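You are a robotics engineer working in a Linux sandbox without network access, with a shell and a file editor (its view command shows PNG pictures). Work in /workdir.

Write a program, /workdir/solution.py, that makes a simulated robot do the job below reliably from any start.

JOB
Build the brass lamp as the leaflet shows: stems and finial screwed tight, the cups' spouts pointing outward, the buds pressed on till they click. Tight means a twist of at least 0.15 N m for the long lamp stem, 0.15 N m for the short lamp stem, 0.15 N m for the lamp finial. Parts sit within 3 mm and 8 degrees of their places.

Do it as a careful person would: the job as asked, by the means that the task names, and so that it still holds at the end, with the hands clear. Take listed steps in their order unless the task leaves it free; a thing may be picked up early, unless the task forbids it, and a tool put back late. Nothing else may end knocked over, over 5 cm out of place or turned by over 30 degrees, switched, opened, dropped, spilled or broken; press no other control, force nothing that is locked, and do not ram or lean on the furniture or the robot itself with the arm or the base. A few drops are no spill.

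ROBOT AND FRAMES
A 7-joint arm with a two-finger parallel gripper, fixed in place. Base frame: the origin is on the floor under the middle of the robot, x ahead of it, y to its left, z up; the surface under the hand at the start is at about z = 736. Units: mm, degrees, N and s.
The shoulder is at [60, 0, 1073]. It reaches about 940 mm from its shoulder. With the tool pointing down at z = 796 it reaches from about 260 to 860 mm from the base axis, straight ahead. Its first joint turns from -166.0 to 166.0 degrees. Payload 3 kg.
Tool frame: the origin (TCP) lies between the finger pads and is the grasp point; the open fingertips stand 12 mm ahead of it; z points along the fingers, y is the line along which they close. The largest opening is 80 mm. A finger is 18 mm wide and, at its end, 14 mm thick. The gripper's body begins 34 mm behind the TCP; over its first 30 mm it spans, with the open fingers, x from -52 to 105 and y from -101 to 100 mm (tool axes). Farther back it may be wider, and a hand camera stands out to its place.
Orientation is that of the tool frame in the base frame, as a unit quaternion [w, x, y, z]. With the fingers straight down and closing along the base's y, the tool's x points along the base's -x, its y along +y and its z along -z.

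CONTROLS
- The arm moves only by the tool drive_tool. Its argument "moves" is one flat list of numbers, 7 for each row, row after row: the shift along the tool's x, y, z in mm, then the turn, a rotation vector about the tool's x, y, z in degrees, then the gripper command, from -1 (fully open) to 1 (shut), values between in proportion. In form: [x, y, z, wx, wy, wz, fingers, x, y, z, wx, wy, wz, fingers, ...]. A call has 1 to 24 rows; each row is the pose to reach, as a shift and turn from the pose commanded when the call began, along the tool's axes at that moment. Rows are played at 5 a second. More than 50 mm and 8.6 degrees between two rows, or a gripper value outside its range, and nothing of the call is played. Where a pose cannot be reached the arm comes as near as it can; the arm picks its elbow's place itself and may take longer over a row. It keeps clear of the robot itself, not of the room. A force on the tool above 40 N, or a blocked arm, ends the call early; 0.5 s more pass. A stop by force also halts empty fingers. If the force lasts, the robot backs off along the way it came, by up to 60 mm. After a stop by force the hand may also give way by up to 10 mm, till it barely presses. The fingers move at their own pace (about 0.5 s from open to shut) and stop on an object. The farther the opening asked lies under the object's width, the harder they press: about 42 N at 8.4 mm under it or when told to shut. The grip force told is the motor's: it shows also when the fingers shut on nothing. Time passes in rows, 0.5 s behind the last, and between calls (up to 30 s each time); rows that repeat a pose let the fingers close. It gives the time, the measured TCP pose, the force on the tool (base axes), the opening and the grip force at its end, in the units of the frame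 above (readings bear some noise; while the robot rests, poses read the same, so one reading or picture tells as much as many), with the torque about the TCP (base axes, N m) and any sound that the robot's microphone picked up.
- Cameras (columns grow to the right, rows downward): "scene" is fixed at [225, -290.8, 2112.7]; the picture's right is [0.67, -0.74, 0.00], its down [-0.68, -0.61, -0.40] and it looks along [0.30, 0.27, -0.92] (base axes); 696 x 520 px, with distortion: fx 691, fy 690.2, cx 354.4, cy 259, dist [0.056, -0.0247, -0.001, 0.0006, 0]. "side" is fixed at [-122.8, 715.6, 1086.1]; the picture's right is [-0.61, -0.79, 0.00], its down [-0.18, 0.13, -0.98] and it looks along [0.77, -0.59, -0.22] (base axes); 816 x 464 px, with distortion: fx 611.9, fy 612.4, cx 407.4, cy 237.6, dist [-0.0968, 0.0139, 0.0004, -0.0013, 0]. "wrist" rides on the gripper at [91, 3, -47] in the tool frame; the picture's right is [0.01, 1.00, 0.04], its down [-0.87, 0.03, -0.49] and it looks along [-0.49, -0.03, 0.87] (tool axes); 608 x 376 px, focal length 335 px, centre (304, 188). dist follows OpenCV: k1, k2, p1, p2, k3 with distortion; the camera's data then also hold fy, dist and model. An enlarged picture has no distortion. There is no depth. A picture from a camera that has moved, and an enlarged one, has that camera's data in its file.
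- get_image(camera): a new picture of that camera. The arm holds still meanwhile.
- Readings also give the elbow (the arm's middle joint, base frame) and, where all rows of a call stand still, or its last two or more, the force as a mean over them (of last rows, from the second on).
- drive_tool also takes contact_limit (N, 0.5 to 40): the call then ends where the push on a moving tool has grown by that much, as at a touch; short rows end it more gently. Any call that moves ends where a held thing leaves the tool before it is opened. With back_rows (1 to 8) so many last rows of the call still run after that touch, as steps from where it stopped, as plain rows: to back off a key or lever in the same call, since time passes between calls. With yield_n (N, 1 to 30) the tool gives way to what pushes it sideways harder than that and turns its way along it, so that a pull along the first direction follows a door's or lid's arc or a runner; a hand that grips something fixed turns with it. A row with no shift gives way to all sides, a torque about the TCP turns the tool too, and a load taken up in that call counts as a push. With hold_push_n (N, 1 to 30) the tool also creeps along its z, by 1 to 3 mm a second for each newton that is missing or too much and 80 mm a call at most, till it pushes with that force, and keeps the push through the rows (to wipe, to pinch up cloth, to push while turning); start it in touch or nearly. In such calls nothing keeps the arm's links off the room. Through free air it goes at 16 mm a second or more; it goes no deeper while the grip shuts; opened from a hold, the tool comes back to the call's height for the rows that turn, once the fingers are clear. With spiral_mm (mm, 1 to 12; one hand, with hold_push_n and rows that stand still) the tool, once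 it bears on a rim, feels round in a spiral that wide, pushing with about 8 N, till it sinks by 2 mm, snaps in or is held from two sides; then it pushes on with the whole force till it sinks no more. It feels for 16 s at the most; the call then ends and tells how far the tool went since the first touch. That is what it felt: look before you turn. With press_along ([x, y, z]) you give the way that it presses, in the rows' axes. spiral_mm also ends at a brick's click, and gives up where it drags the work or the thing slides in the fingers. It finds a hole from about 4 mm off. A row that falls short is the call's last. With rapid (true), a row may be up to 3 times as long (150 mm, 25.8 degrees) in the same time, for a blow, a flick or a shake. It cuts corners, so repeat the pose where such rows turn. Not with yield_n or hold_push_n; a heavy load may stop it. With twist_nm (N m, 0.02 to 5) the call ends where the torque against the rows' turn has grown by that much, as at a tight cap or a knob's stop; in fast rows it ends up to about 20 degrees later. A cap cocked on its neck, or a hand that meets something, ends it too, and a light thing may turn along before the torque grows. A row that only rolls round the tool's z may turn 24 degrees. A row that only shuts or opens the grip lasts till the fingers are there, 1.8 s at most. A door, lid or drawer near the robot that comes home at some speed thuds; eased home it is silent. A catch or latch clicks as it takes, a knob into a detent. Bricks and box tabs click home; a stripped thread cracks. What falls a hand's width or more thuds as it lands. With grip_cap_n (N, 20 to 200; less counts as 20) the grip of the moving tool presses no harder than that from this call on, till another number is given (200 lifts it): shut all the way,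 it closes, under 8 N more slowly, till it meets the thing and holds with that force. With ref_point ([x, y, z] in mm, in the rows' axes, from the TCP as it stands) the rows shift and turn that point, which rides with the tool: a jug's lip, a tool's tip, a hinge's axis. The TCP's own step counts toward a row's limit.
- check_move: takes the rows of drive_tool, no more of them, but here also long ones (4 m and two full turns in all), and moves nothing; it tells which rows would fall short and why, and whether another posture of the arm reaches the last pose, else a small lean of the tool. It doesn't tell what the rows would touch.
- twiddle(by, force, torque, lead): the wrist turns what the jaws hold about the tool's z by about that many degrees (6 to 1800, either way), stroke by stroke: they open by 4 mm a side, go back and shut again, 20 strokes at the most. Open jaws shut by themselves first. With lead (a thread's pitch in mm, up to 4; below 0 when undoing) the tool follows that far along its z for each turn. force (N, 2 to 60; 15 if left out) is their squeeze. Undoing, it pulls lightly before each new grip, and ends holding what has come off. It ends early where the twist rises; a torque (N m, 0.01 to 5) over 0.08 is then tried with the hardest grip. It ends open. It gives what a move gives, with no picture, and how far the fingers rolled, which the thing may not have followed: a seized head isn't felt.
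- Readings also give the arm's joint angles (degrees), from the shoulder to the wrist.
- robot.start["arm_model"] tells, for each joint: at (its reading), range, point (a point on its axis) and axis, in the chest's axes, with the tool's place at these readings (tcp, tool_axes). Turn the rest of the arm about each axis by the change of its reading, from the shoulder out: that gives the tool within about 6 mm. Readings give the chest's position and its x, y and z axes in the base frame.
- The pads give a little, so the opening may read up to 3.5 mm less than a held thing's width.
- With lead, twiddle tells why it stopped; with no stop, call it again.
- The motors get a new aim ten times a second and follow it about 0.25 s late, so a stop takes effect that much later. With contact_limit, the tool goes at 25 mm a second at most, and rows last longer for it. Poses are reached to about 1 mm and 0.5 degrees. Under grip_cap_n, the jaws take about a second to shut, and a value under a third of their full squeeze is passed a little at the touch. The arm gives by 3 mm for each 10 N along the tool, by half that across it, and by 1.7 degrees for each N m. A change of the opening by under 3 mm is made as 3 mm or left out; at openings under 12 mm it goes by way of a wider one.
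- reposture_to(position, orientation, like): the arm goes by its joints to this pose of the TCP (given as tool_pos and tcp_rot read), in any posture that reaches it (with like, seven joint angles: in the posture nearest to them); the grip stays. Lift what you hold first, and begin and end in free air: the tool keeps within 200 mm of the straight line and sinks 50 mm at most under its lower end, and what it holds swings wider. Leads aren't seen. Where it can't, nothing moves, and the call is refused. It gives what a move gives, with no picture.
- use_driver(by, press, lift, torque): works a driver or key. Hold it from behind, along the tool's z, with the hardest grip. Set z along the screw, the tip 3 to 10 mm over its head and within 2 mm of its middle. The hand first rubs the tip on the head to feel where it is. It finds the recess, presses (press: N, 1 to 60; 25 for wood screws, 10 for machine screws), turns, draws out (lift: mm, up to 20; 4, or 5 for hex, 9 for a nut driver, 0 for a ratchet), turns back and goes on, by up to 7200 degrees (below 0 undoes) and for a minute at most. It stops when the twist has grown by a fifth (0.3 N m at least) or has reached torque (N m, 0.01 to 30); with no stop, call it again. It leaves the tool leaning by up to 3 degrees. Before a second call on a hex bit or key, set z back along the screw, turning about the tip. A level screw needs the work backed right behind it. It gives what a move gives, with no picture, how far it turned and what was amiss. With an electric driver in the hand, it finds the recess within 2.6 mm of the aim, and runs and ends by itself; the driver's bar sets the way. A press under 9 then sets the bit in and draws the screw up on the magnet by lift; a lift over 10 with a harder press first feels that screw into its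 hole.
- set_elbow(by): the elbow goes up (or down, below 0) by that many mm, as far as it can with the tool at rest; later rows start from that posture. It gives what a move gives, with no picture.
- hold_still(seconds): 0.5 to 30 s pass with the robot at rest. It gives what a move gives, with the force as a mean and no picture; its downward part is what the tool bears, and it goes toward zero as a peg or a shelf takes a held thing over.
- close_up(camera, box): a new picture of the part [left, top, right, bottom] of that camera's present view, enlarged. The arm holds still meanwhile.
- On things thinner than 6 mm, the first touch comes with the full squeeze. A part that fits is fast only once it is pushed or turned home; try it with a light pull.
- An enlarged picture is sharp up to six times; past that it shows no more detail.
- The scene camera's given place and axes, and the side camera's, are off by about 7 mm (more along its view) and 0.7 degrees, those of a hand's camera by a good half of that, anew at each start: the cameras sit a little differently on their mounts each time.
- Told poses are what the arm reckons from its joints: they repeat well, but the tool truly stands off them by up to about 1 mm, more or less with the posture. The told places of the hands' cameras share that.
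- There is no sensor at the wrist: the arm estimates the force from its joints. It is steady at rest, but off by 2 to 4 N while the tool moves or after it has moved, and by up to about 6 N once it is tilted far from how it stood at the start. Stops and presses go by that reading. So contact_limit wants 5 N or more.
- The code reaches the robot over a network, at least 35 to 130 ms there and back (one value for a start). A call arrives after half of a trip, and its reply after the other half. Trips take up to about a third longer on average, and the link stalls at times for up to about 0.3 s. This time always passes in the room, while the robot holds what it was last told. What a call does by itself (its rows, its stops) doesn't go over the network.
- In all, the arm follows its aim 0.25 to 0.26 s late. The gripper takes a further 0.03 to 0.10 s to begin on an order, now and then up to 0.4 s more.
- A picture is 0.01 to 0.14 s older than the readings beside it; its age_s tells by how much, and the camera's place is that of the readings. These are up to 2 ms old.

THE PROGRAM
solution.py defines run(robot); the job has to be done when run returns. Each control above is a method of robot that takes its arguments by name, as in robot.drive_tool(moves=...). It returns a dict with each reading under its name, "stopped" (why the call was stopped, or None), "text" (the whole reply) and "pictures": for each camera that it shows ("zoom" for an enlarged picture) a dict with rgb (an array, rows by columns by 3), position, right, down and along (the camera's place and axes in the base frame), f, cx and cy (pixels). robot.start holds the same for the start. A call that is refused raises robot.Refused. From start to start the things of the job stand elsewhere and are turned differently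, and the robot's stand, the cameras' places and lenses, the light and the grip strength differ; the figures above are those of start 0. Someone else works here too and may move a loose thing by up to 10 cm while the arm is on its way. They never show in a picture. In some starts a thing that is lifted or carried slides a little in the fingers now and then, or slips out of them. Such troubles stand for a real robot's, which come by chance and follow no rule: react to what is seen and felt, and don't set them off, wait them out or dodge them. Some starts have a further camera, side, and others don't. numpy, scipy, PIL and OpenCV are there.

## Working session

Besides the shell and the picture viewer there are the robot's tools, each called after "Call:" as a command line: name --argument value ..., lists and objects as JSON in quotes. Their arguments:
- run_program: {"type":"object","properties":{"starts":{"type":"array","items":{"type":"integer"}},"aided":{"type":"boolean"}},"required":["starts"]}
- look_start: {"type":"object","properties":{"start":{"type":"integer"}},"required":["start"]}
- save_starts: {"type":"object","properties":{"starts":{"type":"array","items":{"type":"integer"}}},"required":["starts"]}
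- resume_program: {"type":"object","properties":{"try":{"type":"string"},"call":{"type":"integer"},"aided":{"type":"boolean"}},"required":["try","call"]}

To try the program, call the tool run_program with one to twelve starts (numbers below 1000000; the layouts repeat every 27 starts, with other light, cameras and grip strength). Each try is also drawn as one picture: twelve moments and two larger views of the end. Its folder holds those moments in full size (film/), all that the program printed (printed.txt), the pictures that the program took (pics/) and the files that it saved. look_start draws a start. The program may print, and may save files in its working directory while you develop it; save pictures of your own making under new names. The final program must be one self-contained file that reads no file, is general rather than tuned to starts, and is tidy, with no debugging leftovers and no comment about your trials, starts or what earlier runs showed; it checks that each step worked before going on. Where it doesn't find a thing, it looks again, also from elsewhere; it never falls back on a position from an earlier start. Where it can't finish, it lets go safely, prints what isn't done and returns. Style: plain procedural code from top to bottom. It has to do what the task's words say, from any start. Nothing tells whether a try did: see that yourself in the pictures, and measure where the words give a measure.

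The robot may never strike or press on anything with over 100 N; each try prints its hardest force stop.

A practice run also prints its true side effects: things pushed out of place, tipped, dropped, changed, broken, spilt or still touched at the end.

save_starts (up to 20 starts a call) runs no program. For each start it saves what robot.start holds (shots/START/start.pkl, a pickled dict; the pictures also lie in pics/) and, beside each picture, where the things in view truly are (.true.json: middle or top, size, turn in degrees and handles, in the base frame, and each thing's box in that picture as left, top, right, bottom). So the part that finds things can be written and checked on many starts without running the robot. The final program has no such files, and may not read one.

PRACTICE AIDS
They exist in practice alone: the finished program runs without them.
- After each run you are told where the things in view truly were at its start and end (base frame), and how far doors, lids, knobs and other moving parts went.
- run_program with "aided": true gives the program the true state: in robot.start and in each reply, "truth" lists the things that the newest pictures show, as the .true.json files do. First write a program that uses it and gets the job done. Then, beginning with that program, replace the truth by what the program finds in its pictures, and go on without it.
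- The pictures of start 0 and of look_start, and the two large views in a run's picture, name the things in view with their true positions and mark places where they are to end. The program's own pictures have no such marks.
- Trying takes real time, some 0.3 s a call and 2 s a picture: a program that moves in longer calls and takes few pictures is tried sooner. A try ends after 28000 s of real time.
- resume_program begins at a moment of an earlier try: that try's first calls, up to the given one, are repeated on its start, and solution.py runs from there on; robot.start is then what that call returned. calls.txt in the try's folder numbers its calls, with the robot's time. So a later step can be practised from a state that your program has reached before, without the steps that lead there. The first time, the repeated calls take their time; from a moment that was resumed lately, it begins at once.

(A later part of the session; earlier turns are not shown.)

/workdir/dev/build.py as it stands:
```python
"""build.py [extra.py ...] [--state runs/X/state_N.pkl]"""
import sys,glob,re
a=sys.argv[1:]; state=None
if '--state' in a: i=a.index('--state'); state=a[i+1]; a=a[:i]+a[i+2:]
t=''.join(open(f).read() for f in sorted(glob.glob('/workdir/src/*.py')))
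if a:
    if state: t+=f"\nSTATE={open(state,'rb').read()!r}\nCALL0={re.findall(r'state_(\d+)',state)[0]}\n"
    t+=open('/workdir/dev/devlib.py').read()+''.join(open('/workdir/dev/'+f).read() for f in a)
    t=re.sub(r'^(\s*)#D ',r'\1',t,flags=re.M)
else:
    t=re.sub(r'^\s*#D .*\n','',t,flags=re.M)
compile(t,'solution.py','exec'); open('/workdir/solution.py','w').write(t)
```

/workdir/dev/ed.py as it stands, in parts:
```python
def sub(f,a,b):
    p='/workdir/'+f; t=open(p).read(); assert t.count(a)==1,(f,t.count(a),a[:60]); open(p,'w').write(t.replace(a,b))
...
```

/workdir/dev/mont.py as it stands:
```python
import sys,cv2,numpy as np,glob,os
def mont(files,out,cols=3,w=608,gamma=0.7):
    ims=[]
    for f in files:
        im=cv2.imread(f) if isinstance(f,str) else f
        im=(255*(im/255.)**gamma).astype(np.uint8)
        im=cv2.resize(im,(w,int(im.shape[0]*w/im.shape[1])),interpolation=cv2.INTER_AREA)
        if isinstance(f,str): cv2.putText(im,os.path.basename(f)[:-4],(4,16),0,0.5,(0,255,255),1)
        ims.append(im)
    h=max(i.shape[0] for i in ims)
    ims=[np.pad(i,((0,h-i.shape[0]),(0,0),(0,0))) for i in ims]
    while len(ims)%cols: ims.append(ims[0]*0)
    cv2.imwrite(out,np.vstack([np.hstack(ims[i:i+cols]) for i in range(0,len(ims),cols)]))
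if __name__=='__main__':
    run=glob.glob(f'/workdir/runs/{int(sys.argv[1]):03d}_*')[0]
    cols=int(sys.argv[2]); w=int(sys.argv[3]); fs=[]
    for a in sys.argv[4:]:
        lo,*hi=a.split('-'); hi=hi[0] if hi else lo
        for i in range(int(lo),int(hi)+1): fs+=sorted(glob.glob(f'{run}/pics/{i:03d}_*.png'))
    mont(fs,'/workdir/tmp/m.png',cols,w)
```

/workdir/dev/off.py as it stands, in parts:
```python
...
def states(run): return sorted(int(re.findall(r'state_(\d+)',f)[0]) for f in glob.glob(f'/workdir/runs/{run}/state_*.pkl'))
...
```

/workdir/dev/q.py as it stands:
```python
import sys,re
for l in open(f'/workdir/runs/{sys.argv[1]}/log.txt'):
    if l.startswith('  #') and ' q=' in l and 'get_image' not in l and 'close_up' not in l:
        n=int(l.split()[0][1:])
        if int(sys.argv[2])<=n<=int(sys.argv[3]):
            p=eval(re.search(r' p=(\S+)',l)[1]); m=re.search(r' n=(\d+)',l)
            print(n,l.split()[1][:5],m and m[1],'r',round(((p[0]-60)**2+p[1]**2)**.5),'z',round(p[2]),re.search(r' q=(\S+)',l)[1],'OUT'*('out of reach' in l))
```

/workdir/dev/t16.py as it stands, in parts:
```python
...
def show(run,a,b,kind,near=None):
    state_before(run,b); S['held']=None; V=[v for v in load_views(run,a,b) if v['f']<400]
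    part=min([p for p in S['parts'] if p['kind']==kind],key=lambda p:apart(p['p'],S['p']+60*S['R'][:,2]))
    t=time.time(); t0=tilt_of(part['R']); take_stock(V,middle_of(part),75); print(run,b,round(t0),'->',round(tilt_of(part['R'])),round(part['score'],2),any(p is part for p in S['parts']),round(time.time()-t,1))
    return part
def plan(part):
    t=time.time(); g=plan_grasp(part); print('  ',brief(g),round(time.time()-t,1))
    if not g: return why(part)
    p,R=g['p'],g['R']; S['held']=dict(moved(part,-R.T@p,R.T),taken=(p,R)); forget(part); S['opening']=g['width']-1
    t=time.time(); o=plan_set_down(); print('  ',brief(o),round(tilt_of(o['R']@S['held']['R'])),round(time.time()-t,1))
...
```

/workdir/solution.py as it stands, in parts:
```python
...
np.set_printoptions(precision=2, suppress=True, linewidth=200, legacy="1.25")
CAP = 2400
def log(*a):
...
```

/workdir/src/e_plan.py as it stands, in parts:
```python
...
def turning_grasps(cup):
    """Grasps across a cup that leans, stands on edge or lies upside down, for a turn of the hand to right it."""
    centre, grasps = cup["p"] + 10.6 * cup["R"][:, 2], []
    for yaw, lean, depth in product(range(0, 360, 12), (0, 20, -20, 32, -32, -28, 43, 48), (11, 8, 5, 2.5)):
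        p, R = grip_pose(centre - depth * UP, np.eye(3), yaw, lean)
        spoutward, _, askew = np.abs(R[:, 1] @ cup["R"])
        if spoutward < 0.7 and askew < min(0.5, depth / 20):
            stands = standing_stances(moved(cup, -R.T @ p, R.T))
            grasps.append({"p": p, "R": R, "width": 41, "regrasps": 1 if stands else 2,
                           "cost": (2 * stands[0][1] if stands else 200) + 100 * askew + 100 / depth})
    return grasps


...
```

```bash
cd /workdir && cat src/d_find.py
```

```text
# ---------------------------------------------------------------- finding things

def blueness(rgb):
    soft = cv2.GaussianBlur(np.asarray(rgb, np.float32), (0, 0), 0.8)
    return np.log((soft[..., 2] + 4) / (soft[..., 0] + 4))


def glimpse_mats(picture):
    """Notes where the scene camera shows the blue mats, and between which directions, right and left."""
    view = {"eye": np.array(picture["position"], float), "f": picture["f"],
            "axes": np.column_stack([picture["right"], picture["down"], picture["along"]]),
            "centre": np.array([picture["cx"], picture["cy"]])}
    blue = blueness(picture["rgb"])
    mask = cv2.erode((blue > np.median(blue) + 0.5).astype(np.uint8), disc(3))
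    points = onto_plane(view, np.argwhere(mask)[:, ::-1], S["table"])
    points = points[(reach_of(points) > 330) & (reach_of(points) < 950)]
    if len(points) < 100:
        points = np.array([table_point(bearing(S["p"]) + azimuth, 600) for azimuth in range(-25, 26)])
    S["bearings"] = np.percentile(bearing(points), [2, 98])
    set_bounds(points[(bearing(points) > S["bearings"][0]) & (bearing(points) < S["bearings"][1])])


def from_above(view, image, height):
    """An image of a view, laid on the map as if it showed the level at this height over the table."""
    origin = np.append(S["shoulder"][:2] - GRID / 2 * CELL, S["table"] + height)
    lens = np.array([[view["f"], 0, view["centre"][0]], [0, view["f"], view["centre"][1]], [0, 0, 1]])
    homography = lens @ view["axes"].T @ np.column_stack([[CELL, 0, 0], [0, CELL, 0], origin - view["eye"]])
    return cv2.warpPerspective(image.astype(np.float32), homography, (GRID, GRID),
                               flags=cv2.INTER_LINEAR | cv2.WARP_INVERSE_MAP)


def find_mats(views):
    """Maps the mats, and the pegs that stand on them, as far as the views show them."""
    seen, blue, marked = np.zeros((3, GRID, GRID), np.float32)
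    for view in views:
        bare = 1 - (cv2.dilate((view["level"] > 0).astype(np.uint8), disc(2)) | view["fingers"])
        mat = (blueness(view["rgb"]) > S["mat tone"]).astype(np.uint8)
        weight = from_above(view, bare, MAT_HEIGHT) * from_above(view, bare, 0) * view["axes"][2, 2] ** 4
        seen += weight
        blue += weight * np.minimum(from_above(view, mat, MAT_HEIGHT), from_above(view, mat, 0))
        light = view["rgb"][..., 2]
        contrast = np.abs(cv2.GaussianBlur(light, (0, 0), 1) / (cv2.medianBlur(light, 15) + 0.1) - 1)
        marked += weight * from_above(view, contrast * cv2.erode(mat * bare, disc(3)), MAT_HEIGHT + 3)
    fresh = seen > 0.1
    S["blue"][fresh] = (blue > 0.6 * seen)[fresh]
    S["pegs"][fresh] = (marked > 0.07 * seen + 0.03)[fresh]
    S["floor"] = blank()
    solid = cv2.morphologyEx(S["blue"], cv2.MORPH_OPEN, disc(3))
    for edge in cv2.findContours(solid, cv2.RETR_EXTERNAL, cv2.CHAIN_APPROX_SIMPLE)[0]:
        if cv2.contourArea(edge) * CELL ** 2 > 15000 and np.linalg.norm(edge.mean((0, 1)) - GRID / 2) * CELL < 900:
            cv2.fillConvexPoly(S["floor"], np.round(cv2.boxPoints(cv2.minAreaRect(edge))).astype(np.int32), MAT_HEIGHT)
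    mats = np.vstack([cell_places(S["floor"]), points_of(S["lamp"])])
    S["off mats"] = distance_to(stamped([mats]))
    set_bounds(mats)


def raised_points(views):
    """Points above the table, from features that neighbouring views share."""
    sift = cv2.SIFT_create(contrastThreshold=0.012)
    features = []
    for view in views:
        grey = cv2.normalize(cv2.cvtColor(view["rgb"], cv2.COLOR_RGB2GRAY), None, 0, 255, cv2.NORM_MINMAX)
        keys, codes = sift.detectAndCompute(grey, 1 - cv2.dilate(view["fingers"], disc(6)))
        if len(keys) > 1:
            rays = rays_of(view, np.array([key.pt for key in keys]))
            features.append((view["eye"], unit(rays), codes))
    points = [np.zeros((0, 3))]
    for (eye, rays, codes), (other_eye, other_rays, other_codes) in zip(features, features[1:]):
        matches = cv2.BFMatcher(crossCheck=True).match(codes, other_codes)
        a, b = rays[[m.queryIdx for m in matches]], other_rays[[m.trainIdx for m in matches]]
        across = np.cross(a, b)
        distance = (np.cross(other_eye - eye, b) * across).sum(1) / (across ** 2).sum(1)
        meet = (np.abs(unit(across) @ (other_eye - eye)) < 3) & (distance > 200) & (distance < 1000)
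        points.append((eye + a * distance[:, None])[meet])
    points = np.vstack(points)
    return points[points[:, 2] > S["table"] + 20]


def steep_sheet(points):
    """Which of the points make up the largest unbroken steep plane among them."""
    trios = points[np.random.default_rng(0).integers(len(points), size=(3000, 3))]
    normals = unit(np.cross(trios[:, 1] - trios[:, 0], trios[:, 2] - trios[:, 0]) + 1e-9)
    on_plane = np.abs(normals @ points.T - (normals * trios[:, 0]).sum(1, keepdims=True)) < 8
    members = np.flatnonzero(on_plane[np.argmax(on_plane.sum(1) * (np.abs(normals[:, 2]) < 0.75))])
    gaps = np.linalg.norm(points[members, None] - points[members], axis=2)
    dense = (gaps < 50).sum(1) > 5
    groups = connected_components((gaps < 95) & dense & dense[:, None])[1]
    return members[groups == np.bincount(groups).argmax()]


def find_leaflets(views):
    """Maps the leaflets that lean behind and beside the mats."""
    points = raised_points(views)
    slices = []
    #D S["dbg"] = []
    while len(points) > 40:
        members = steep_sheet(points)
        sheet, points = points[members], np.delete(points, members, 0)
        if len(sheet) < 40:
            break
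        middle = sheet.mean(0)
        normal = np.linalg.svd(sheet - middle, full_matrices=False)[2][2]
        normal *= np.sign(normal @ (S["shoulder"] - middle))
        along = unit(np.cross(UP, normal))
        slope = np.cross(normal, along) / np.cross(normal, along)[2]
        spread = (sheet - middle) @ along
        edge = middle + np.outer([spread.min() - 30, spread.max() + 30], along) + slope * (S["table"] - middle[2])
        behind = edge + 250 * np.cross(UP, along)
        #D S["dbg"].append((len(sheet), round(np.degrees(np.arcsin(normal[2]))), round(np.ptp(spread)), round(sheet[:, 2].max() - S["table"])))
        top = np.percentile(sheet[:, 2], 95) - S["table"]
        if np.ptp(spread) > 120 and top > 120 and 0.15 < normal[2] < 0.75:
            slices += [np.vstack([edge + z * slope + 6 * UP, behind]) for z in np.arange(0, top + 100, 6)]
    S["leaflets"] = stamped(slices)


def resting_turns(kind):
    """Lists of the ways in which a part may rest: one list for each side that it can rest on."""
    sweep, step = {"branch": (72, 6), "bowl": (72, 18), "cup": (360, 30)}.get(kind, (1, 1))
    if kind == "lamp" and len(S["built"]) > STEPS.index("branch"):
        return [[turn("z", yaw) @ S["lamp"]["R"] for yaw in range(-33, 36, 6)]]
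    lying = [[turn("ZYZ", [yaw, tilt, 180]) for yaw in range(0, 360, 15)] for tilt in LYING.get(kind, ())]
    return [[turn("z", yaw) for yaw in range(0, sweep, step)]] + lying


def patches(view):
    """Pixel boxes and areas (mm2) of the brass that nothing accounts for, and their places on the table."""
    mask = cv2.morphologyEx((view["level"] > 0) & (1 - view["hidden"]), cv2.MORPH_OPEN, disc(1))
    found = []
    for x, y, w, h, area in cv2.connectedComponentsWithStats(mask)[2][1:]:
        pixel = np.array([x + w / 2, y + h / 2])
        place = onto_plane(view, pixel, S["table"] + 13)
        scale = (place - view["eye"]) @ view["axes"][:, 2] / view["f"]
        size = max(w, h) * scale
        if area > 30 and area * scale ** 2 > 90 and size < 500 and reach_of(place) < 1000:
            if at_cells(S["leaflets"], place) < 25 and at_cells(S["off mats"], place) < S["search"]:
                found.append({"view": view, "pixel": pixel, "place": place, "scale": scale, "size": size,
                              "area": area * scale ** 2, "whole": shows(view, place, 0.4 * size + 2)})
    return found


def guesses(patch, kinds):
    """Parts whose silhouettes resemble a patch of brass, the likeliest first."""
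    view = patch["view"]
    grain = max(0.7, patch["size"] / 70)
    zoom, side = patch["scale"] / grain, int((1.5 * patch["size"] + 24) / grain)
    offset = side / 2 - zoom * patch["pixel"]
    evidence = np.sign(view["level"]) * (1 - view["hidden"])
    evidence = cv2.warpAffine(evidence, np.column_stack([zoom * np.eye(2), offset]), (side, side))
    window = dict(view, f=view["f"] * zoom, centre=zoom * view["centre"] + offset, level=evidence)
    found = []
    for kind in kinds:
        for turns in resting_turns(kind):
            tried = []
            for R in turns:
                part = {"kind": kind, "p": np.zeros(3), "R": R}
                part["p"][2] = S["table"] + at_cells(S["floor"], patch["place"]) - points_of(part)[:, 2].min()
                middle = middle_of(part)
                part["p"] += onto_plane(view, patch["pixel"], middle[2]) - middle
                pixels = project(view, points_of(part))
                part["p"] += middle_of(part) - onto_plane(view, (pixels.min(0) + pixels.max(0)) / 2, middle[2])
                mask = silhouette(window, SHAPES[kind], part["p"], R)
                if not 0.25 < mask.sum() * grain ** 2 / patch["area"] < 2.2:
                    break
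                outer = cv2.dilate(mask, disc(3)) - mask
                inner = mask - cv2.erode(mask, disc(3))
                template = (mask / mask.sum() + inner / max(inner.sum(), 1)) / 4 - outer / max(outer.sum(), 1) / 2
                x, y, w, h = cv2.boundingRect(outer | mask)
                scores = cv2.matchTemplate(evidence, template[y:y + h, x:x + w].astype(np.float32), cv2.TM_CCORR)
                _, score, _, corner = cv2.minMaxLoc(scores)
                middle = middle_of(part)
                part["p"] += onto_plane(window, project(window, middle) + corner - (x, y), middle[2]) - middle
                tried.append(dict(part, score=score))
            tried.sort(key=lambda part: -part["score"])
            found += tried[:1] + [part for part in tried if angle_between(part["R"], tried[0]["R"]) > 100][:1]
    return sorted(found, key=lambda part: -part["score"])


def floors_under(part):
    """The heights of the ground near a part's middle: two at the edge of a mat."""
    return S["table"] + np.unique(at_cells(S["floor"], middle_of(part) + ring(8, 0, 8))).astype(float)


def likely_rests(part):
    """Ways to rest on level ground that may be mistaken for how a part lies."""
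    kind, R = part["kind"], part["R"]
    if kind == "bud":
        turns = [np.eye(3)] + [turn("ZY", [heading(R[:, 2]) + yaw, tilt])
                               for yaw in (0, 90, 180, 270) for tilt in LYING[kind]]
    else:
        turns = [tipping(R, tilt) @ R for tilt in (0, 180) if abs(tilt_of(R) - tilt) < (40 if kind == "cup" else 12)]
        turns += [level @ turn("x", 180) for level in turns if kind == "cup"]
    for R, floor in product(turns, floors_under(part)):
        p = part["p"] + middle_of(part) - middle_of(dict(part, R=R))
        yield dict(part, p=p + (floor - points_of(dict(part, p=p, R=R))[:, 2].min()) * UP, R=R)


def fitted(part, views, hold, reaches=(6, 4, 3, 3, 2, 2, 1.5)):
    p, R = fit(SHAPES[part["kind"]], part["p"], part["R"], views, hold, reaches)
    return dict(part, p=p, R=R, score=agreement(dict(part, p=p, R=R), views))


def refit(part, views):
    """The part as the views show it, level on the table or a mat if that suits them, with its score."""
    free = fitted(part, views, FREE)
    rests = [fitted(rest, views, RESTING, (6, 4, 3, 2, 1.5)) for rest in likely_rests(free)]
    return max(rests + [free], key=lambda part: credible(part) + part["score"] - 0.1 * (part is free))


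def best_views(point, views):
    showing = [view for view in views if shows(view, point, 5)]
    return sorted(showing, key=lambda view: np.linalg.norm(point - view["eye"]) / view["f"])[:5]


def best_spin(part, views, spins):
    """The part, turned about its axis by that one of the angles which suits the views best."""
    return max((dict(part, R=part["R"] @ turn("z", spin)) for spin in spins), key=lambda spun: agreement(spun, views))


def take_stock(views, centre, radius):
    """Brings the list of loose parts up to date round a place. Gives the places of brass that it can't make out."""
    for part in [part for part in S["parts"] if apart(middle_of(part), centre) < radius]:
        showing = best_views(middle_of(part), views)
        hide(showing, everything_but(part))
        if not covered(part, showing):
            part.update(refit(part, showing))
            if not credible(part):
                #D log("forget", part["kind"], part["p"], f"tilt {tilt_of(part['R']):.0f} score {part['score']:.2f}")
                forget(part)
    hide(views, everything_but(None))
    waiting = [patch for view in views for patch in patches(view)
               if apart(patch["place"], centre) < radius and confirmed(patch, views)]
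    waiting.sort(key=lambda patch: (not patch["whole"], patch["scale"] / patch["size"]))
    puzzles = []
    for patch in waiting:
        showing = best_views(patch["place"], views)
        hide(showing + [patch["view"]], everything_but(None))
        for rest in patches(patch["view"]):
            tries = sum(apart(place, rest["place"]) < 25 for place in puzzles)
            if apart(rest["place"], patch["place"]) > patch["size"] / 2 or tries > 2:
                continue
            part = recognise(rest, showing)
            if part:
                S["parts"].append(part)
            else:
                puzzles.append(rest["place"])
    return thinned([place for place in puzzles
                    if all(apart(points_of(part), place).min() > 15 for part in everything_but(None))], 50)


def recognise(patch, views):
    """The part that a patch of brass shows, if at least two views bear it out."""
    likely = guesses(patch, sorted(set(STEPS[len(S["built"]):])))
    found = [refit(part, views) for part in likely[:5] if part["score"] > max(0.45, likely[0]["score"] - 0.13)]
    found = [refit(best_spin(part, views, range(0, 360, 10)), views) if part["kind"] == "cup" else part
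             for part in found]
    #D log("  recognise", patch["place"].round(), [(p["kind"], round(tilt_of(p["R"])), round(float(p["score"]), 2)) for p in found], len(views))
    return max((part for part in found if credible(part) and not covered(part, views)),
               key=lambda part: part["score"], default=None)


def credible(part):
    """Whether a part suits its views, and neither floats nor is sunk into the table or a mat."""
    points = points_of(part)
    heights = points[:, 2] - S["table"] - at_cells(S["floor"], points[:, None] + ring(8, 0, 4)).min(1)
    return part["score"] > 0.62 and -4 < heights.min() < 14


def confirmed(patch, views):
    """Whether most views of its place show brass there."""
    votes = []
    for view in best_views(patch["place"], views):
        x, y = project(view, patch["place"]).astype(int)
        r = int((6 + patch["size"] / 4) * view["f"] / np.linalg.norm(patch["place"] - view["eye"]))
        window = np.s_[max(y - r, 0):y + r + 1, max(x - r, 0):x + r + 1]
        if not view["fingers"][y, x]:
            votes.append(((view["level"][window] > 0) & (view["hidden"][window] == 0)).mean() > 0.08)
    return len(votes) > 0 and np.mean(votes) > 0.55


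def covered(part, views):
    """Whether fewer than two views show the better half of a part."""
    masks = [silhouette(view, SHAPES[part["kind"]], part["p"], part["R"]) for view in views]
    return sum(2 * int((mask & view["hidden"]).sum()) < mask.sum() for mask, view in zip(masks, views)) < 2


def everything_but(part):
    return [other for other in S["parts"] + [S["lamp"]] if other and other is not part]


def forget(part):
    S["parts"] = [other for other in S["parts"] if other is not part]


def find_lamp(views):
    """Looks for the lamp, as far as it is built, anywhere in the views."""
    hide(views, [])
    large = sorted((patch for view in views for patch in patches(view) if patch["area"] > 7000),
                   key=lambda patch: (not patch["whole"], patch["scale"]))
    likely = [part for patch in large[:8] for part in guesses(patch, ["lamp"])[:1]]
    best = max(likely, key=lambda part: part["score"], default=None)
    if not best or best["score"] < 0.45:
        return False
    p, R = fit(SHAPES["lamp"], best["p"], best["R"], best_views(best["p"], views), UPRIGHT, (16, 12, 8, 6, 4, 3))
    S["lamp"] = dict(best, p=p, R=R)
    return True


def go_and_look(target, pitch, distance, around=0, points=None):
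    """Looks at a place from a direction, from farther off where need be. Gives a list of one view or none."""
    R = hand_down(bearing(target) + 180 + around, tilt_of(S["mount"][1]) - pitch)
    for extra in (0, 45, 90):
        p = aim(target, R, distance + extra)
        if arm_fits(p, R)[1][0] and headroom(placed(np.vstack([HAND, *finger_blocks(80, 0)]), p, R), 21) > 25:
            travel(p, R)
            return [look(points, 15)]
    return []


def look_over(targets):
    """Views of some places on the table, the nearest place first: from the robot's side, or else from the lamp's."""
    targets, views, last = list(targets), [], S["p"]
    while targets:
        last = targets.pop(int(np.argmin([np.linalg.norm(target - last) for target in targets])))
        pitch = np.interp(reach_of(last), [400, 590, 750, 900], [5, 20, 33, 50])
        outward = wrap(heading(last - S["lamp"]["p"]) - bearing(last))
        views += go_and_look(last, pitch, 300) or go_and_look(last, max(pitch, 38), 300, outward)
    return views


def lookouts(nearest, farthest):
    """Places, a picture's overlap apart, that lie so far off the mats and what is between them."""
    targets = np.array([table_point(azimuth, reach) for reach in (300, 420, 580, 740, 880)
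                        for azimuth in bearing(S["lamp"]["p"]) + np.degrees(np.arange(-4.5, 5) * 160 / reach)])
    off = at_cells(S["off mats"], targets) + 70 * (np.abs(reach_of(targets) - 580) > 200)
    return targets[(off >= nearest) & (off < farthest)]


def overview():
    """Views across the table from the robot's side: a far row and a near row."""
    azimuths = np.linspace(S["bearings"][0] + 10, S["bearings"][1] - 10, 6)
    if abs(bearing(S["p"]) - azimuths[0]) > abs(bearing(S["p"]) - azimuths[-1]):
        azimuths = azimuths[::-1]
    far = [view for azimuth in azimuths for view in go_and_look(table_point(azimuth, 730), 52, 490)]
    return far + [view for azimuth in azimuths[-2:0:-1] for view in go_and_look(table_point(azimuth, 560), 32, 430)]


def calibrate():
    """Learns the hand camera's true place and the table's height from views all round the foot."""
    lamp, views = S["lamp"], []
    for around, pitch, distance, aside in ((0, 38, 360, 170), (-75, 33, 220, 100), (0, 4, 240, -100), (0, 30, 178, 0),
                                           (80, 15, 230, -100), (160, 30, 178, 0), (80, 35, 240, 100)):
        target = lamp["p"] + aside * toward(bearing(lamp["p"]) + around + 90)
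        views += go_and_look(target, pitch, distance, around + bearing(lamp["p"]) - bearing(target), points_of(lamp))
    lamp["p"] = fit(SHAPES["foot"], lamp["p"], lamp["R"], views, UPRIGHT, (12, 10, 8, 6, 4, 3, 2, 1.5, 1.5), True)[0]
    #D log("calibrated", lamp["p"], S["fix"][:3], np.degrees(S["fix"][3:]), np.array([agreement(lamp, [view]) for view in views]))
    if len(views) < 4 or min(agreement(lamp, [view]) for view in views) < 0.5:
        S["fix"] = np.zeros(6)
        raise RuntimeError("the views of the foot disagree")
    S["table"] = lamp["p"][2]
    S["calibrated"] = True


def missing():
    """The kinds of part of which too few are known."""
    known = [part["kind"] for part in S["parts"] + S["built"]]
    return [kind for kind in SEATS if known.count(kind) < STEPS.count(kind)]


def find_bearings():
    """The first look at the table: finds the foot and the leaflets, and calibrates the camera. Gives its views."""
    views = overview()
    find_leaflets(views)
    if not find_lamp(views):
        S["bearings"] = S["bearings"] + [-8, 8]
        raise RuntimeError("the lamp's foot isn't to be seen")
    draw_map()
    calibrate()
    for view in views:
        place_view(view)
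    find_leaflets(views)
    tones = np.concatenate([blueness(view["rgb"])[(view["level"] < 0) & (view["fingers"] == 0)] for view in views[-4:]])
    S["mat tone"] = np.percentile(tones, [35, 95]).mean()
    find_mats(views)
    return views


def survey():
    """Finds the mats and the loose parts, looking farther and closer while any is missing."""
    S["jaws"], S["search"] = 80, 170
    draw_map()
    views = [] if S["calibrated"] else find_bearings()
    views += look_over(lookouts(0, 70))
    find_mats(views)
    settle_stock(views)
    if missing():
        S["search"] = 400
        settle_stock(views + look_over(lookouts(70, 260)) + overview())
    set_bounds(cell_places(S["off mats"] == 0))
    S["stale"] = False
    #D log("STOCK", missing(), *[f"\n   {p['kind']} {p['p']} r={reach_of(p['p']):.0f} tilt={tilt_of(p['R']):.0f} {p['score']:.2f}" for p in S["parts"]])


def settle_stock(views):
    """Takes stock of the whole table, and has a closer look at what stays unclear."""
    puzzles = take_stock(views, S["shoulder"], np.inf)
    #D log("puzzles", puzzles)
    for place in sorted(puzzles, key=lambda place: at_cells(S["off mats"], place))[:6]:
        if missing():
            draw_map()
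            pitch = np.interp(reach_of(place), [400, 750, 900], [15, 33, 50])
            closer = [view for around in (-35, 0, 35) for view in go_and_look(place, pitch + abs(around) / 4, 230, around)]
            take_stock(closer, place, 70)
```

```bash
cd /workdir && cat src/c_see.py; cat dev/t16.py dev/off.py dev/ed.py
```

```text
# ---------------------------------------------------------------- seeing

def yellowness(rgb):
    """High on brass, about zero on the table and negative on the mats, in light and shade alike."""
    soft = cv2.GaussianBlur(np.asarray(rgb, np.float32), (0, 0), 0.7)
    return np.log((soft[..., 1] + 4) / (soft[..., 2] + 4))


def make_view(picture):
    """A picture of the hand camera with its place and a `level` that is positive on brass."""
    tone = yellowness(picture["rgb"])
    near = cv2.dilate((tone > 0.42).astype(np.uint8), disc(7))
    far = (1 - near).astype(np.float32)
    ground = cv2.blur(tone * far, (5, 5)) / np.maximum(cv2.blur(far, (5, 5)), 1e-3)
    ground = cv2.dilate(ground[tuple(distance_transform_edt(near, return_distances=False, return_indices=True))], disc(7))
    axes = np.column_stack([picture["right"], picture["down"], picture["along"]])
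    view = {"rgb": np.asarray(picture["rgb"], np.uint8),
            "level": tone - np.where(near, ground + 0.25 * (0.85 - ground), 0.42).astype(np.float32),
            "told": (np.array(picture["position"], float), Rotation.from_matrix(axes).as_matrix()),
            "f": picture["f"], "centre": np.array([picture["cx"], picture["cy"]]) - 0.5,
            "held": [in_hand()] if S["held"] else []}
    #D view["tool"] = (S["p"], S["R"])
    place_view(view)
    fingers = silhouette(view, finger_blocks(S["opening"]), S["p"], S["R"])
    view["hidden"] = view["fingers"] = cv2.dilate(fingers, disc(int(view["f"] / 70)))
    return view


def hide(views, parts):
    """Marks what these parts, the fingers and what they hold cover in the views."""
    for view in views:
        mask = np.zeros_like(view["fingers"])
        for part in parts + view["held"]:
            if shows(view, middle_of(part), -130):
                mask |= silhouette(view, SHAPES[part["kind"]], part["p"], part["R"])
        view["hidden"] = view["fingers"] | cv2.dilate(mask, disc(int(view["f"] / 140) + 1))


def shows(view, point, margin=0.0):
    """Whether a point lies inside a view by a margin in mm."""
    depth = (point - view["eye"]) @ view["axes"][:, 2]
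    pixel = project(view, point)
    return depth > 20 and min(*pixel, *(view["level"].shape[::-1] - pixel)) * depth / view["f"] > margin


def place_view(view):
    """Applies the camera's calibration to the place that was told for a view."""
    position, axes = view["told"]
    view["eye"] = position + axes @ S["fix"][:3]
    view["axes"] = axes @ Rotation.from_rotvec(S["fix"][3:]).as_matrix()


def project(view, points):
    d = (points - view["eye"]) @ view["axes"]
    return d[..., :2] / np.maximum(d[..., 2:], 1.0) * view["f"] + view["centre"]


def rays_of(view, pixels):
    flat = (np.asarray(pixels, float) - view["centre"]) / view["f"]
    return np.concatenate([flat, np.ones_like(flat[..., :1])], -1) @ view["axes"].T


def onto_plane(view, pixels, z):
    """Where the rays through some pixels meet the level plane at height z."""
    rays = rays_of(view, pixels)
    return view["eye"] + rays * (z - view["eye"][2]) / np.minimum(rays[..., 2:], -0.05)


def fill_hull(mask, pixels):
    order = cv2.convexHull(pixels.astype(np.float32), returnPoints=False)[:, 0]
    cv2.fillConvexPoly(mask, np.round(np.clip(pixels[order], -3e4, 3e4) * 16).astype(np.int32), 1, shift=4)
    return order


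def silhouette(view, pieces, p, R):
    mask = np.zeros(view["level"].shape, np.uint8)
    for piece in pieces:
        fill_hull(mask, project(view, piece @ R.T + p))
    return mask


def outline(view, pieces, p, R):
    """Points of a shape that lie on its visible outline, their pixels and their outward normals."""
    mask = np.zeros(view["level"].shape, np.uint8)
    spacing = np.clip(1.2 * view["f"] / np.linalg.norm(p - view["eye"]), 1.5, 5)
    points, normals = [], []
    for piece in pieces:
        world = piece @ R.T + p
        pixels = project(view, world)
        order = fill_hull(mask, pixels)
        order = np.append(order, order[0])
        sides = np.diff(pixels[order], axis=0)
        lengths = np.linalg.norm(sides, axis=1) + 1e-9
        ends = np.cumsum(lengths)
        along = np.arange(spacing / 2, min(ends[-1], 8000), spacing)
        k = np.searchsorted(ends, along)
        back = ((ends[k] - along) / lengths[k])[:, None]
        points.append(world[order[k]] * back + world[order[k + 1]] * (1 - back))
        normals.append(sides[k, ::-1] * [1, -1] / lengths[k, None])
    points, normals = np.vstack(points), np.vstack(normals)
    pixels = project(view, points)
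    u, v = np.round(pixels + 2 * normals).astype(int).T
    keep = (u > 3) & (u < mask.shape[1] - 4) & (v > 3) & (v < mask.shape[0] - 4)
    keep[keep] = (mask | view["hidden"])[v[keep], u[keep]] == 0
    return points[keep], pixels[keep], normals[keep]


def outline_errors(view, pieces, p, R, reach):
    """How far (mm) the nearest edge of brass lies outside each outline point; infinite where there is none.

    Also gives how each outline point moves with the shape's pose and with the camera's calibration.
    """
    points, pixels, normals = outline(view, pieces, p, R)
    if not len(points):
        return np.zeros(0), np.zeros((0, 12))
    d = (points - view["eye"]) @ view["axes"]
    scale = np.maximum(d[:, 2], 20) / view["f"]
    span = np.ceil(reach / scale.mean()) + 1
    steps = np.arange(-span, span + 1)
    probes = (pixels[:, None] + steps[:, None] * normals[:, None]).astype(np.float32)
    level = cv2.remap(view["level"], probes[..., 0], probes[..., 1], cv2.INTER_LINEAR, borderMode=cv2.BORDER_REPLICATE)
    edge = (level[:, :-1] > 0) & (level[:, 1:] <= 0)
    at = np.where(edge, steps[:-1] - 0.5 + level[:, :-1] / np.where(edge, level[:, :-1] - level[:, 1:], 1), np.inf)
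    errors = at[np.arange(len(at)), np.abs(at).argmin(1)] * scale
    in_camera = np.column_stack([normals, -(normals * d[:, :2]).sum(1) / np.maximum(d[:, 2], 20)])
    in_base = in_camera @ view["axes"].T
    return errors, np.hstack([in_base, np.cross(points - p, in_base), -in_camera, -np.cross(d, in_camera)])


def fit(pieces, p, R, views, hold, reaches=(6, 4, 3, 2, 1.5, 1.5), calibrate=False):
    """Moves a shape until its outline lies on the brass's edges in all the views.

    `hold` is a 6 x 6 stiffness that ties the shift and the turn to the pose given.
    With `calibrate` the camera's place on the hand is fitted as well.
    """
    p0, R0 = p, R
    size = 12 if calibrate else 6
    stiffness = np.diag([0] * 6 + [1e-3] * 3 + [100.0] * 3)[:size, :size]
    stiffness[:6, :6] = hold
    for reach in reaches:
        errors, slopes = map(np.concatenate, zip(*[outline_errors(v, pieces, p, R, reach) for v in views]))
        found = np.isfinite(errors)
        if found.sum() < 12:
            break
        errors, slopes = errors[found], slopes[found, :size]
        weighted = slopes.T / (1 + (4 * errors / reach) ** 2) * len(views) / len(errors)
        pull = np.concatenate([p0 - p, Rotation.from_matrix(R0 @ R.T).as_rotvec(), -S["fix"]])[:size]
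        change = np.linalg.solve(weighted @ slopes + stiffness, weighted @ errors + stiffness @ pull)
        p, R = p + change[:3], Rotation.from_rotvec(change[3:6]).as_matrix() @ R
        if calibrate:
            S["fix"] = S["fix"] + change[6:]
            for view in views:
                place_view(view)
    return p, R


def agreement(part, views):
    """How well (0 to 1) the visible outline of a part lies on edges of brass."""
    marks = []
    for view in views:
        blur = 0.6 + 0.7 * np.linalg.norm(part["p"] - view["eye"]) / view["f"]
        errors = outline_errors(view, SHAPES[part["kind"]], part["p"], part["R"], 3 * blur)[0]
        marks += list(np.exp(-0.5 * (errors / blur) ** 2))
    return sum(marks) / max(len(marks), 30)


FREE = np.diag([1e-5, 1e-5, 1e-3, 0.3, 0.3, 0.05])
UPRIGHT = np.diag([1e-5, 1e-5, 1e-5, 1e7, 1e7, 0.05])
RESTING = np.diag([1e-5, 1e-5, 0.05, 1e7, 1e7, 0.05])


def camera_at(p, R):
    """A view without a picture: what the hand camera would take in with the tool at this pose."""
    position, axes = S["mount"]
    view = {"told": (p + R @ position, R @ axes), "f": S["lens"][0], "centre": S["lens"][1]}
    place_view(view)
    return view


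def learn_camera(picture):
    axes = np.column_stack([picture["right"], picture["down"], picture["along"]])
    S["mount"] = (S["R"].T @ (picture["position"] - S["p"]), S["R"].T @ Rotation.from_matrix(axes).as_matrix())
    S["lens"] = (picture["f"], np.array([picture["cx"], picture["cy"]]))
    S["frame"] = np.array(np.shape(picture["rgb"])[1::-1], float)
    S["fix"] = np.zeros(6)


def look(points=None, margin=8.0):
    """Takes a picture with the hand camera, enlarged round the given points."""
    if points is not None:
        camera = camera_at(S["p"], S["R"])
        pixels = project(camera, points)
        pad = margin * camera["f"] / np.linalg.norm(points.mean(0) - camera["eye"])
        low, high = np.clip([pixels.min(0) - pad, pixels.max(0) + pad], 0, S["frame"])
        half = S["frame"] / 2 * max(((high - low) / S["frame"]).max(), 0.2)
        if half[0] < 0.48 * S["frame"][0]:
            middle = np.clip((low + high) / 2, half, S["frame"] - half)
            corners = [int(round(v)) for v in (*(middle - half), *(middle + half))]
            return make_view(S["robot"].close_up(camera="wrist", box=corners)["pictures"]["zoom"])
    return make_view(S["robot"].get_image(camera="wrist")["pictures"]["wrist"])


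def aim(target, R, distance):
    """The tool position from which the camera, turned so, looks straight at a point."""
    position, axes = S["mount"]
    return target - R @ (position + distance * axes[:, 2])
from off import *
import off
def show(run,a,b,kind,near=None):
    state_before(run,b); S['held']=None; V=[v for v in load_views(run,a,b) if v['f']<400]
    part=min([p for p in S['parts'] if p['kind']==kind],key=lambda p:apart(p['p'],S['p']+60*S['R'][:,2]))
    t=time.time(); t0=tilt_of(part['R']); take_stock(V,middle_of(part),75); print(run,b,round(t0),'->',round(tilt_of(part['R'])),round(part['score'],2),any(p is part for p in S['parts']),round(time.time()-t,1))
    return part
def plan(part):
    t=time.time(); g=plan_grasp(part); print('  ',brief(g),round(time.time()-t,1))
    if not g: return why(part)
    p,R=g['p'],g['R']; S['held']=dict(moved(part,-R.T@p,R.T),taken=(p,R)); forget(part); S['opening']=g['width']-1
    t=time.time(); o=plan_set_down(); print('  ',brief(o),round(tilt_of(o['R']@S['held']['R'])),round(time.time()-t,1))
if __name__=='__main__':
    for run,a,b in (('017_start111',583,587),('017_start111',819,823),('017_start113',747,751),('017_start113',775,779),('017_start116',567,571),('015_start107',850,855)): show(run,a,b,'bud')
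    plan(show('017_start114',522,526,'cup'))
    plan(show('017_start117',455,495,'cup'))
    for a,b in ((609,613),(615,619),(621,625),(733,737)): p=show('017_start115',a,b,'cup')
    plan(p)
"""offline helpers: from off import *"""
import glob,json,pickle,sys,time
import re
log=lambda *a:None
for f in sorted(glob.glob('/workdir/src/*.py')): exec(compile(re.sub(r'(?m)^( *)#D ',r'\1',open(f).read()),f,'exec'))
from mont import mont
np.set_printoptions(precision=2,suppress=True,linewidth=200,legacy="1.25")
import zlib
def load_state(f):
    S.update(pickle.loads(zlib.decompress(open(f,'rb').read()))); S["failed"]=[x for x in S["failed"] if isinstance(x,dict)]
    SHAPES["lamp"] = SHAPES["foot"] + [x for p in S["built"] for x in pieces_of(p)]
    S["off mats"] = distance_to(stamped([np.vstack([cell_places(S["floor"]), points_of(S["lamp"])])])); set_bounds(cell_places(S["off mats"] == 0))
import os,functools
@functools.cache
def pic_index(run):
    calls=[int(l.split()[0]) for l in open(f'/workdir/runs/{run}/calls.txt') if 'get_image' in l or 'close_up' in l]
    files=sorted((f for f in glob.glob(f'/workdir/runs/{run}/pics/*.png') if not os.path.basename(f).startswith('000')),key=lambda f:int(os.path.basename(f).split('_')[0]))
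    op={}; o=80; own=[]
    for l in open(f'/workdir/runs/{run}/log.txt'):
        if l.startswith('  #'):
            m=re.search(r' op=([\d.]+)',l); o=float(m[1]) if m else o; op[int(l.split()[0][1:])]=o
    calls=[c for c in calls if c in op]
    return {c:(f,op[c]) for c,f in zip(calls,files)}
def load_view(run,n):
    f,opening=pic_index(run)[n]; j=json.load(open(f[:-3]+'json'))
    j['rgb']=cv2.imread(f)[...,::-1]
    A=Rotation.from_matrix(np.column_stack([j['right'],j['down'],j['along']])).as_matrix()
    S['R']=A@S['mount'][1].T; S['p']=np.array(j['position'])-S['R']@S['mount'][0]; S['opening']=opening
    return dict(make_view(j),n=n)
def load_views(run,a,b): return [load_view(run,n) for n in pic_index(run) if a<=n<=b]
def states(run): return sorted(int(re.findall(r'state_(\d+)',f)[0]) for f in glob.glob(f'/workdir/runs/{run}/state_*.pkl'))
def state_before(run,n):
    k=max([s for s in states(run) if s<=n] or states(run)[:1]); load_state(f'/workdir/runs/{run}/state_{k}.pkl'); return k
def draw(v,items,k=2,crop=None,level=True):
    im=cv2.resize(v['rgb'][...,::-1].copy(),None,fx=k,fy=k,interpolation=cv2.INTER_CUBIC)
    if level:
        m=(cv2.resize(v['level'],None,fx=k,fy=k)>0).astype(np.uint8); cv2.drawContours(im,cv2.findContours(m,1,1)[0],-1,(255,255,0),1)
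    for pieces,p,R in items:
        for u in outline(v,SHAPES[pieces] if isinstance(pieces,str) else pieces,p,R)[1]:
            cv2.circle(im,tuple(np.round((u+0.5)*k-0.5).astype(int)),1,(0,0,255),-1)
    return im if crop is None else im[crop[1]*k:crop[3]*k,crop[0]*k:crop[2]*k]
NAMES = {"lamp foot": "foot", "round drip dish": "dish", "five-armed lamp branch": "branch", "five-lipped oil bowl": "bowl", "spouted oil cup": "cup", "long lamp stem": "long stem", "short lamp stem": "short stem", "lamp finial": "finial", "lamp bud": "bud"}
def revive(v):
    S['p'],S['R']=v['tool']; A=v['told'][1]
    return make_view(dict(rgb=v['rgb'],position=v['told'][0],right=A[:,0],down=A[:,1],along=A[:,2],f=v['f'],cx=v['centre'][0]+.5,cy=v['centre'][1]+.5))
def load_survey(n):
    w,c,near,T,st=pickle.load(open(f'/workdir/runs/013_start{n}/survey.pkl','rb')); S.clear(); S.update(st)
    return [revive(v) for v in w],[revive(v) for v in c],[revive(v) for v in near],(T['things'] if isinstance(T,dict) else T)
def map_image(centre,half=330,k=1.4,marks=()):
    low,crown=S['map'][0]; h=np.maximum(low,crown)
    im=cv2.applyColorMap(np.clip(np.sqrt(h)*16,0,255).astype(np.uint8),cv2.COLORMAP_TURBO)
    c=cells(np.asarray(centre,float)).astype(int); r=int(half/CELL)
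    im=cv2.copyMakeBorder(im,400,400,400,400,0); im=cv2.resize(im[c[1]-r+400:c[1]+r+400,c[0]-r+400:c[0]+r+400],None,fx=k,fy=k,interpolation=cv2.INTER_NEAREST)
    for pts,col in marks:
        for u in np.reshape((cells(pts)-c+r)*k,(-1,2)): cv2.circle(im,tuple(u.astype(int)),1,col,-1)
    return im[::-1]
def why(part):
    draw_map(part)
    G=grasps_of(part)
    P=np.array([g['p'] for g in G]);R=np.array([g['R'] for g in G])
    f=np.array([headroom(placed(skin(finger_blocks(g['width']+7,g['width']),4),g['p'],g['R']),1.5,True) for g in G])>0.8
    b=headroom(placed(HAND,P,R),7.5,True)>4.5; s=strays(placed(HAND,P,R))<0; ik=inverse(P,R)[1]; a=arm_fits(P,R)[1]; a2=arm_fits(way_out(P,R),R)[1]
    print(part['kind'],part['p'],round(tilt_of(part['R'])),'n',len(G),'fing',f.sum(),'body',b.sum(),'bounds',s.sum(),'ik',ik.sum(),'arm',a.sum(),'out',a2.sum(),'all',(f&b&s&a&a2).sum(),'fb',(f&b).sum(),'fb ik',(f&b&ik).sum())
def brief(g): return g and {k:(round(float(v),1) if np.ndim(v)==0 else v) for k,v in dict(g,R=180-tilt_of(g['R'])).items()}
def sub(f,a,b):
    p='/workdir/'+f; t=open(p).read(); assert t.count(a)==1,(f,t.count(a),a[:60]); open(p,'w').write(t.replace(a,b))
def func(f,name,new):
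    import re
    p='/workdir/'+f; t=open(p).read()
    m=re.search(r'(?ms)^def '+name+r'\(.*?(?=\n\n\n\S|\n?\Z)',t); assert m,name
    open(p,'w').write(t[:m.start()]+new.strip('\n')+t[m.end():] if new.strip() else t[:m.start()]+t[m.end()+3:])
A,B,C,D,E,F=['src/'+n+'.py' for n in 'a_head b_arm c_see d_find e_plan f_build'.split()]
```

```bash
cd /workdir/dev && python3 - <<'E'
from ed import *
sub(E,"(11, 8, 5, 2.5)):","(11, 8, 5, 2.5, 1.5, 0.5)):")
E
cat > t17.py <<'E'
from t16 import *
plan(show('017_start114',522,526,'cup'))
print(states('017_start114'))
E
python3 t17.py; cd ..; python3 dev/seq.py 017_start114 | cut -c1-220 | sed -n 1,60p
```

```text
017_start114 526 0 -> 180 0.91 True 0.0
   {'p': array([713.65, -19.51, 757.35]), 'R': 48.0, 'width': 41.0, 'regrasps': 1.0, 'cost': 374.8, 'jaws': 53.0} 0.8
   {'p': array([670.37, 139.81, 765.64]), 'R': 35.0, 'width': 42.0, 'spot': array([668.65, 141.25, 740.88]), 'regrasps': 0.0, 'cost': 143.0, 'jaws': 54.0} 97 1.5
[62, 83, 89, 113, 139, 163, 187, 234, 260, 284, 290, 311, 317, 345, 373, 379, 400, 421, 443, 467, 520, 545, 584, 623, 660, 697, 734, 771, 828, 885, 949, 970, 991]
017_start114 | 68 dish ON | 95 short/92 r2 L10 | 119 bud/90 r2 | 145 finial/89 r2 | 169 bud/90 r1 L48 down <<193 long stem gone >> | 240 long/91 r1 L49 | 266 long ON4.7 scr1454 scr1737 scr1739 | 296 branch ON | 323 short
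```

```bash
cd /workdir && python3 dev/build.py none.py --state runs/017_start114/state_520.pkl && sed -i 's/^CAP = 2400/CAP = 1330/' solution.py && grep -n "#520 " runs/017_start114/log.txt | cut -c1-200
```

```text
709:  #520 get_image camera=wrist -> 
```

```bash
cd /workdir && grep -n "#519 \|#521 " runs/017_start114/log.txt | cut -c1-200; grep -n "CHECKPOINT\|MISHAP" runs/017_start108/log.txt | tail -15 | cut -c1-200; python3 dev/q.py 017_start108 485 512
```

```text
708:  #519 drive_tool n=8 to=[27.0,-162.7,17.4,-11.8,-0.1,18.5,-1.0] -> t=1021.3 p=[461.1,179.2,941.2] F=[0.5,-0.7,-0.5] mF=[0.45,-1.15,0.01] T=[0.07,0.03,-0.08] op=80.0 gf=0.0 q=[19,11,4,122,-1,79,0]
722:  #521 drive_tool n=20 to=[-206.0,-307.8,-57.3,-31.3,-21.6,106.9,-0.5] -> t=1028.1 p=[773.8,-17.6,879.7] F=[1.2,-1.5,0.5] mF=[0.61,-1.27,0.67] T=[0.03,0.0,0.03] op=60.1 gf=0.1 q=[12,43,-18,85,15,5
629:CHECKPOINT 448 built 9 cpu 47
660:CHECKPOINT 470 built 10 cpu 49
693:CHECKPOINT 494 built 11 cpu 52
710:MISHAP the arm fell short of a pose ['set_down', 'travel']
714:MISHAP row 1 steps farther than a row can; nothing moved ['recover', 'relocate_lamp', 'go_and_look', 'travel', 'play', 'call', 'call', '_answer']
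717:MISHAP row 1 steps farther than a row can; nothing moved ['recover', 'relocate_lamp', 'go_and_look', 'travel', 'play', 'call', 'call', '_answer']
720:MISHAP row 1 steps farther than a row can; nothing moved ['recover', 'relocate_lamp', 'go_and_look', 'travel', 'play', 'call', 'call', '_answer']
723:MISHAP row 1 steps farther than a row can; nothing moved ['recover', 'relocate_lamp', 'go_and_look', 'travel', 'play', 'call', 'call', '_answer']
726:MISHAP row 1 steps farther than a row can; nothing moved ['recover', 'relocate_lamp', 'go_and_look', 'travel', 'play', 'call', 'call', '_answer']
729:MISHAP row 1 steps farther than a row can; nothing moved ['recover', 'relocate_lamp', 'go_and_look', 'travel', 'play', 'call', 'call', '_answer']
732:MISHAP row 1 steps farther than a row can; nothing moved ['recover', 'relocate_lamp', 'go_and_look', 'travel', 'play', 'call', 'call', '_answer']
735:MISHAP row 1 steps farther than a row can; nothing moved ['recover', 'relocate_lamp', 'go_and_look', 'travel', 'play', 'call', 'call', '_answer']
739:MISHAP the arm fell short of a pose ['recover', 'relocate_lamp', 'go_and_look', 'travel']
743:MISHAP the arm fell short of a pose ['recover', 'relocate_lamp', 'go_and_look', 'travel']
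747:MISHAP the arm fell short of a pose ['recover', 'relocate_lamp', 'go_and_look', 'travel']
485 drive 4 r 541 z 976 [-24,6,29,126,-4,47,-39] 
487 drive 2 r 541 z 951 [-24,9,29,127,-6,44,-37] 
488 drive 8 r 541 z 913 [-23,13,27,128,-9,39,-35] 
490 drive 3 r 541 z 904 [-22,14,27,128,-10,38,-34] 
491 drive 9 r 541 z 894 [-22,15,26,128,-11,37,-33] 
492 drive 7 r 541 z 892 [-22,16,26,129,-12,37,-33] 
493 drive 2 r 541 z 892 [-22,16,26,129,-11,37,-33] 
494 drive 4 r 541 z 958 [-23,8,28,127,-5,45,-38] 
495 drive 16 r 478 z 866 [-80,-22,122,156,-21,-20,43] 
496 set_e None r 478 z 866 [-89,-17,135,157,0,-20,24] OUT
497 drive 1 r 477 z 866 [-89,-17,135,157,0,-20,24] 
499 drive 2 r 495 z 866 [-77,-21,133,153,7,-15,26] 
501 drive 3 r 520 z 808 [-94,-32,147,146,0,-22,33] 
503 drive 2 r 524 z 798 [-96,-34,148,145,-1,-23,34] 
504 drive 10 r 549 z 756 [-102,-43,152,137,-3,-24,37] 
505 drive 2 r 549 z 756 [-102,-43,152,137,-3,-24,37] 
506 drive 7 r 494 z 864 [-77,-21,132,153,4,-16,29] 
507 drive 16 r 546 z 833 [-96,-38,134,121,-92,-32,119] OUT
508 set_e None r 546 z 834 [-96,-38,134,121,-92,-32,119] OUT
509 drive 9 r 545 z 833 [-97,-38,134,122,-92,-32,118] OUT
510 drive 15 r 544 z 845 [-95,-37,132,122,-93,-33,119] OUT
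511 drive 24 r 361 z 1096 [19,-61,36,160,-108,-32,118] OUT
512 drive 24 r 356 z 1101 [19,-62,35,161,-109,-32,118] OUT
```

Call:
resume_program --try "017_start114" --call 520

```text
start 114: the program ran to its end; ended at 1361 s after 241 calls; force stops 0; side effects: none; picture: runs/018_start114/film.png
truly, at the start (base frame, mm): lamp foot middle [567.0, 356.0, 766.0], turned 133.0 degrees; round drip dish middle [790.0, 253.0, 748.0], turned 125.0 degrees; five-armed lamp branch middle [502.0, 612.0, 755.0], turned -138.0 degrees; five-lipped oil bowl middle [923.0, 129.0, 749.0], turned 23.0 degrees; spouted oil cup middle [500.0, 67.0, 740.0], turned -118.0 degrees; spouted oil cup middle [690.0, 113.0, 748.0], turned -116.0 degrees; spouted oil cup middle [537.0, -21.0, 740.0], turned 97.0 degrees; spouted oil cup middle [666.0, 208.0, 748.0], turned 133.0 degrees; spouted oil cup middle [769.0, -56.0, 740.0], turned 36.0 degrees; long lamp stem middle [390.0, 498.0, 756.0], turned 163.0 degrees; short lamp stem middle [505.0, 484.0, 753.0], turned -143.0 degrees; lamp finial middle [695.0, 459.0, 746.0], turned -47.0 degrees; lamp bud middle [584.0, 188.0, 748.0], turned -157.0 degrees; lamp bud middle [794.0, 101.0, 748.0], turned -119.0 degrees; lamp bud middle [663.0, 247.0, 748.0], turned 60.0 degrees; lamp bud middle [879.0, 46.0, 740.0], turned -45.0 degrees
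truly, at the end (base frame, mm): lamp foot middle [566.0, 355.0, 766.0], turned 114.0 degrees; round drip dish middle [567.0, 355.0, 780.0], turned 122.0 degrees; five-armed lamp branch middle [565.0, 348.0, 862.0], turned 170.0 degrees; five-lipped oil bowl middle [923.0, 129.0, 749.0], turned 23.0 degrees; spouted oil cup middle [553.0, 279.0, 866.0], turned -100.0 degrees; spouted oil cup middle [489.0, 344.0, 866.0], turned -173.0 degrees; spouted oil cup middle [532.0, 425.0, 866.0], turned 116.0 degrees; spouted oil cup middle [634.0, 318.0, 866.0], turned -29.0 degrees; spouted oil cup middle [622.0, 408.0, 866.0], turned 43.0 degrees; long lamp stem middle [566.0, 355.0, 833.0], turned -107.0 degrees; short lamp stem middle [566.0, 355.0, 904.0], turned 97.0 degrees; lamp finial middle [235.0, 571.0, 746.0], turned -47.0 degrees; lamp bud middle [495.0, 345.0, 880.0], turned 168.0 degrees; lamp bud middle [535.0, 420.0, 880.0], turned -75.0 degrees; lamp bud middle [554.0, 284.0, 880.0], turned -121.0 degrees; lamp bud middle [879.0, 46.0, 740.0], turned -45.0 degrees
Not done: a bud isn't mounted; a bud isn't mounted; a bowl isn't mounted; a finial isn't mounted
```

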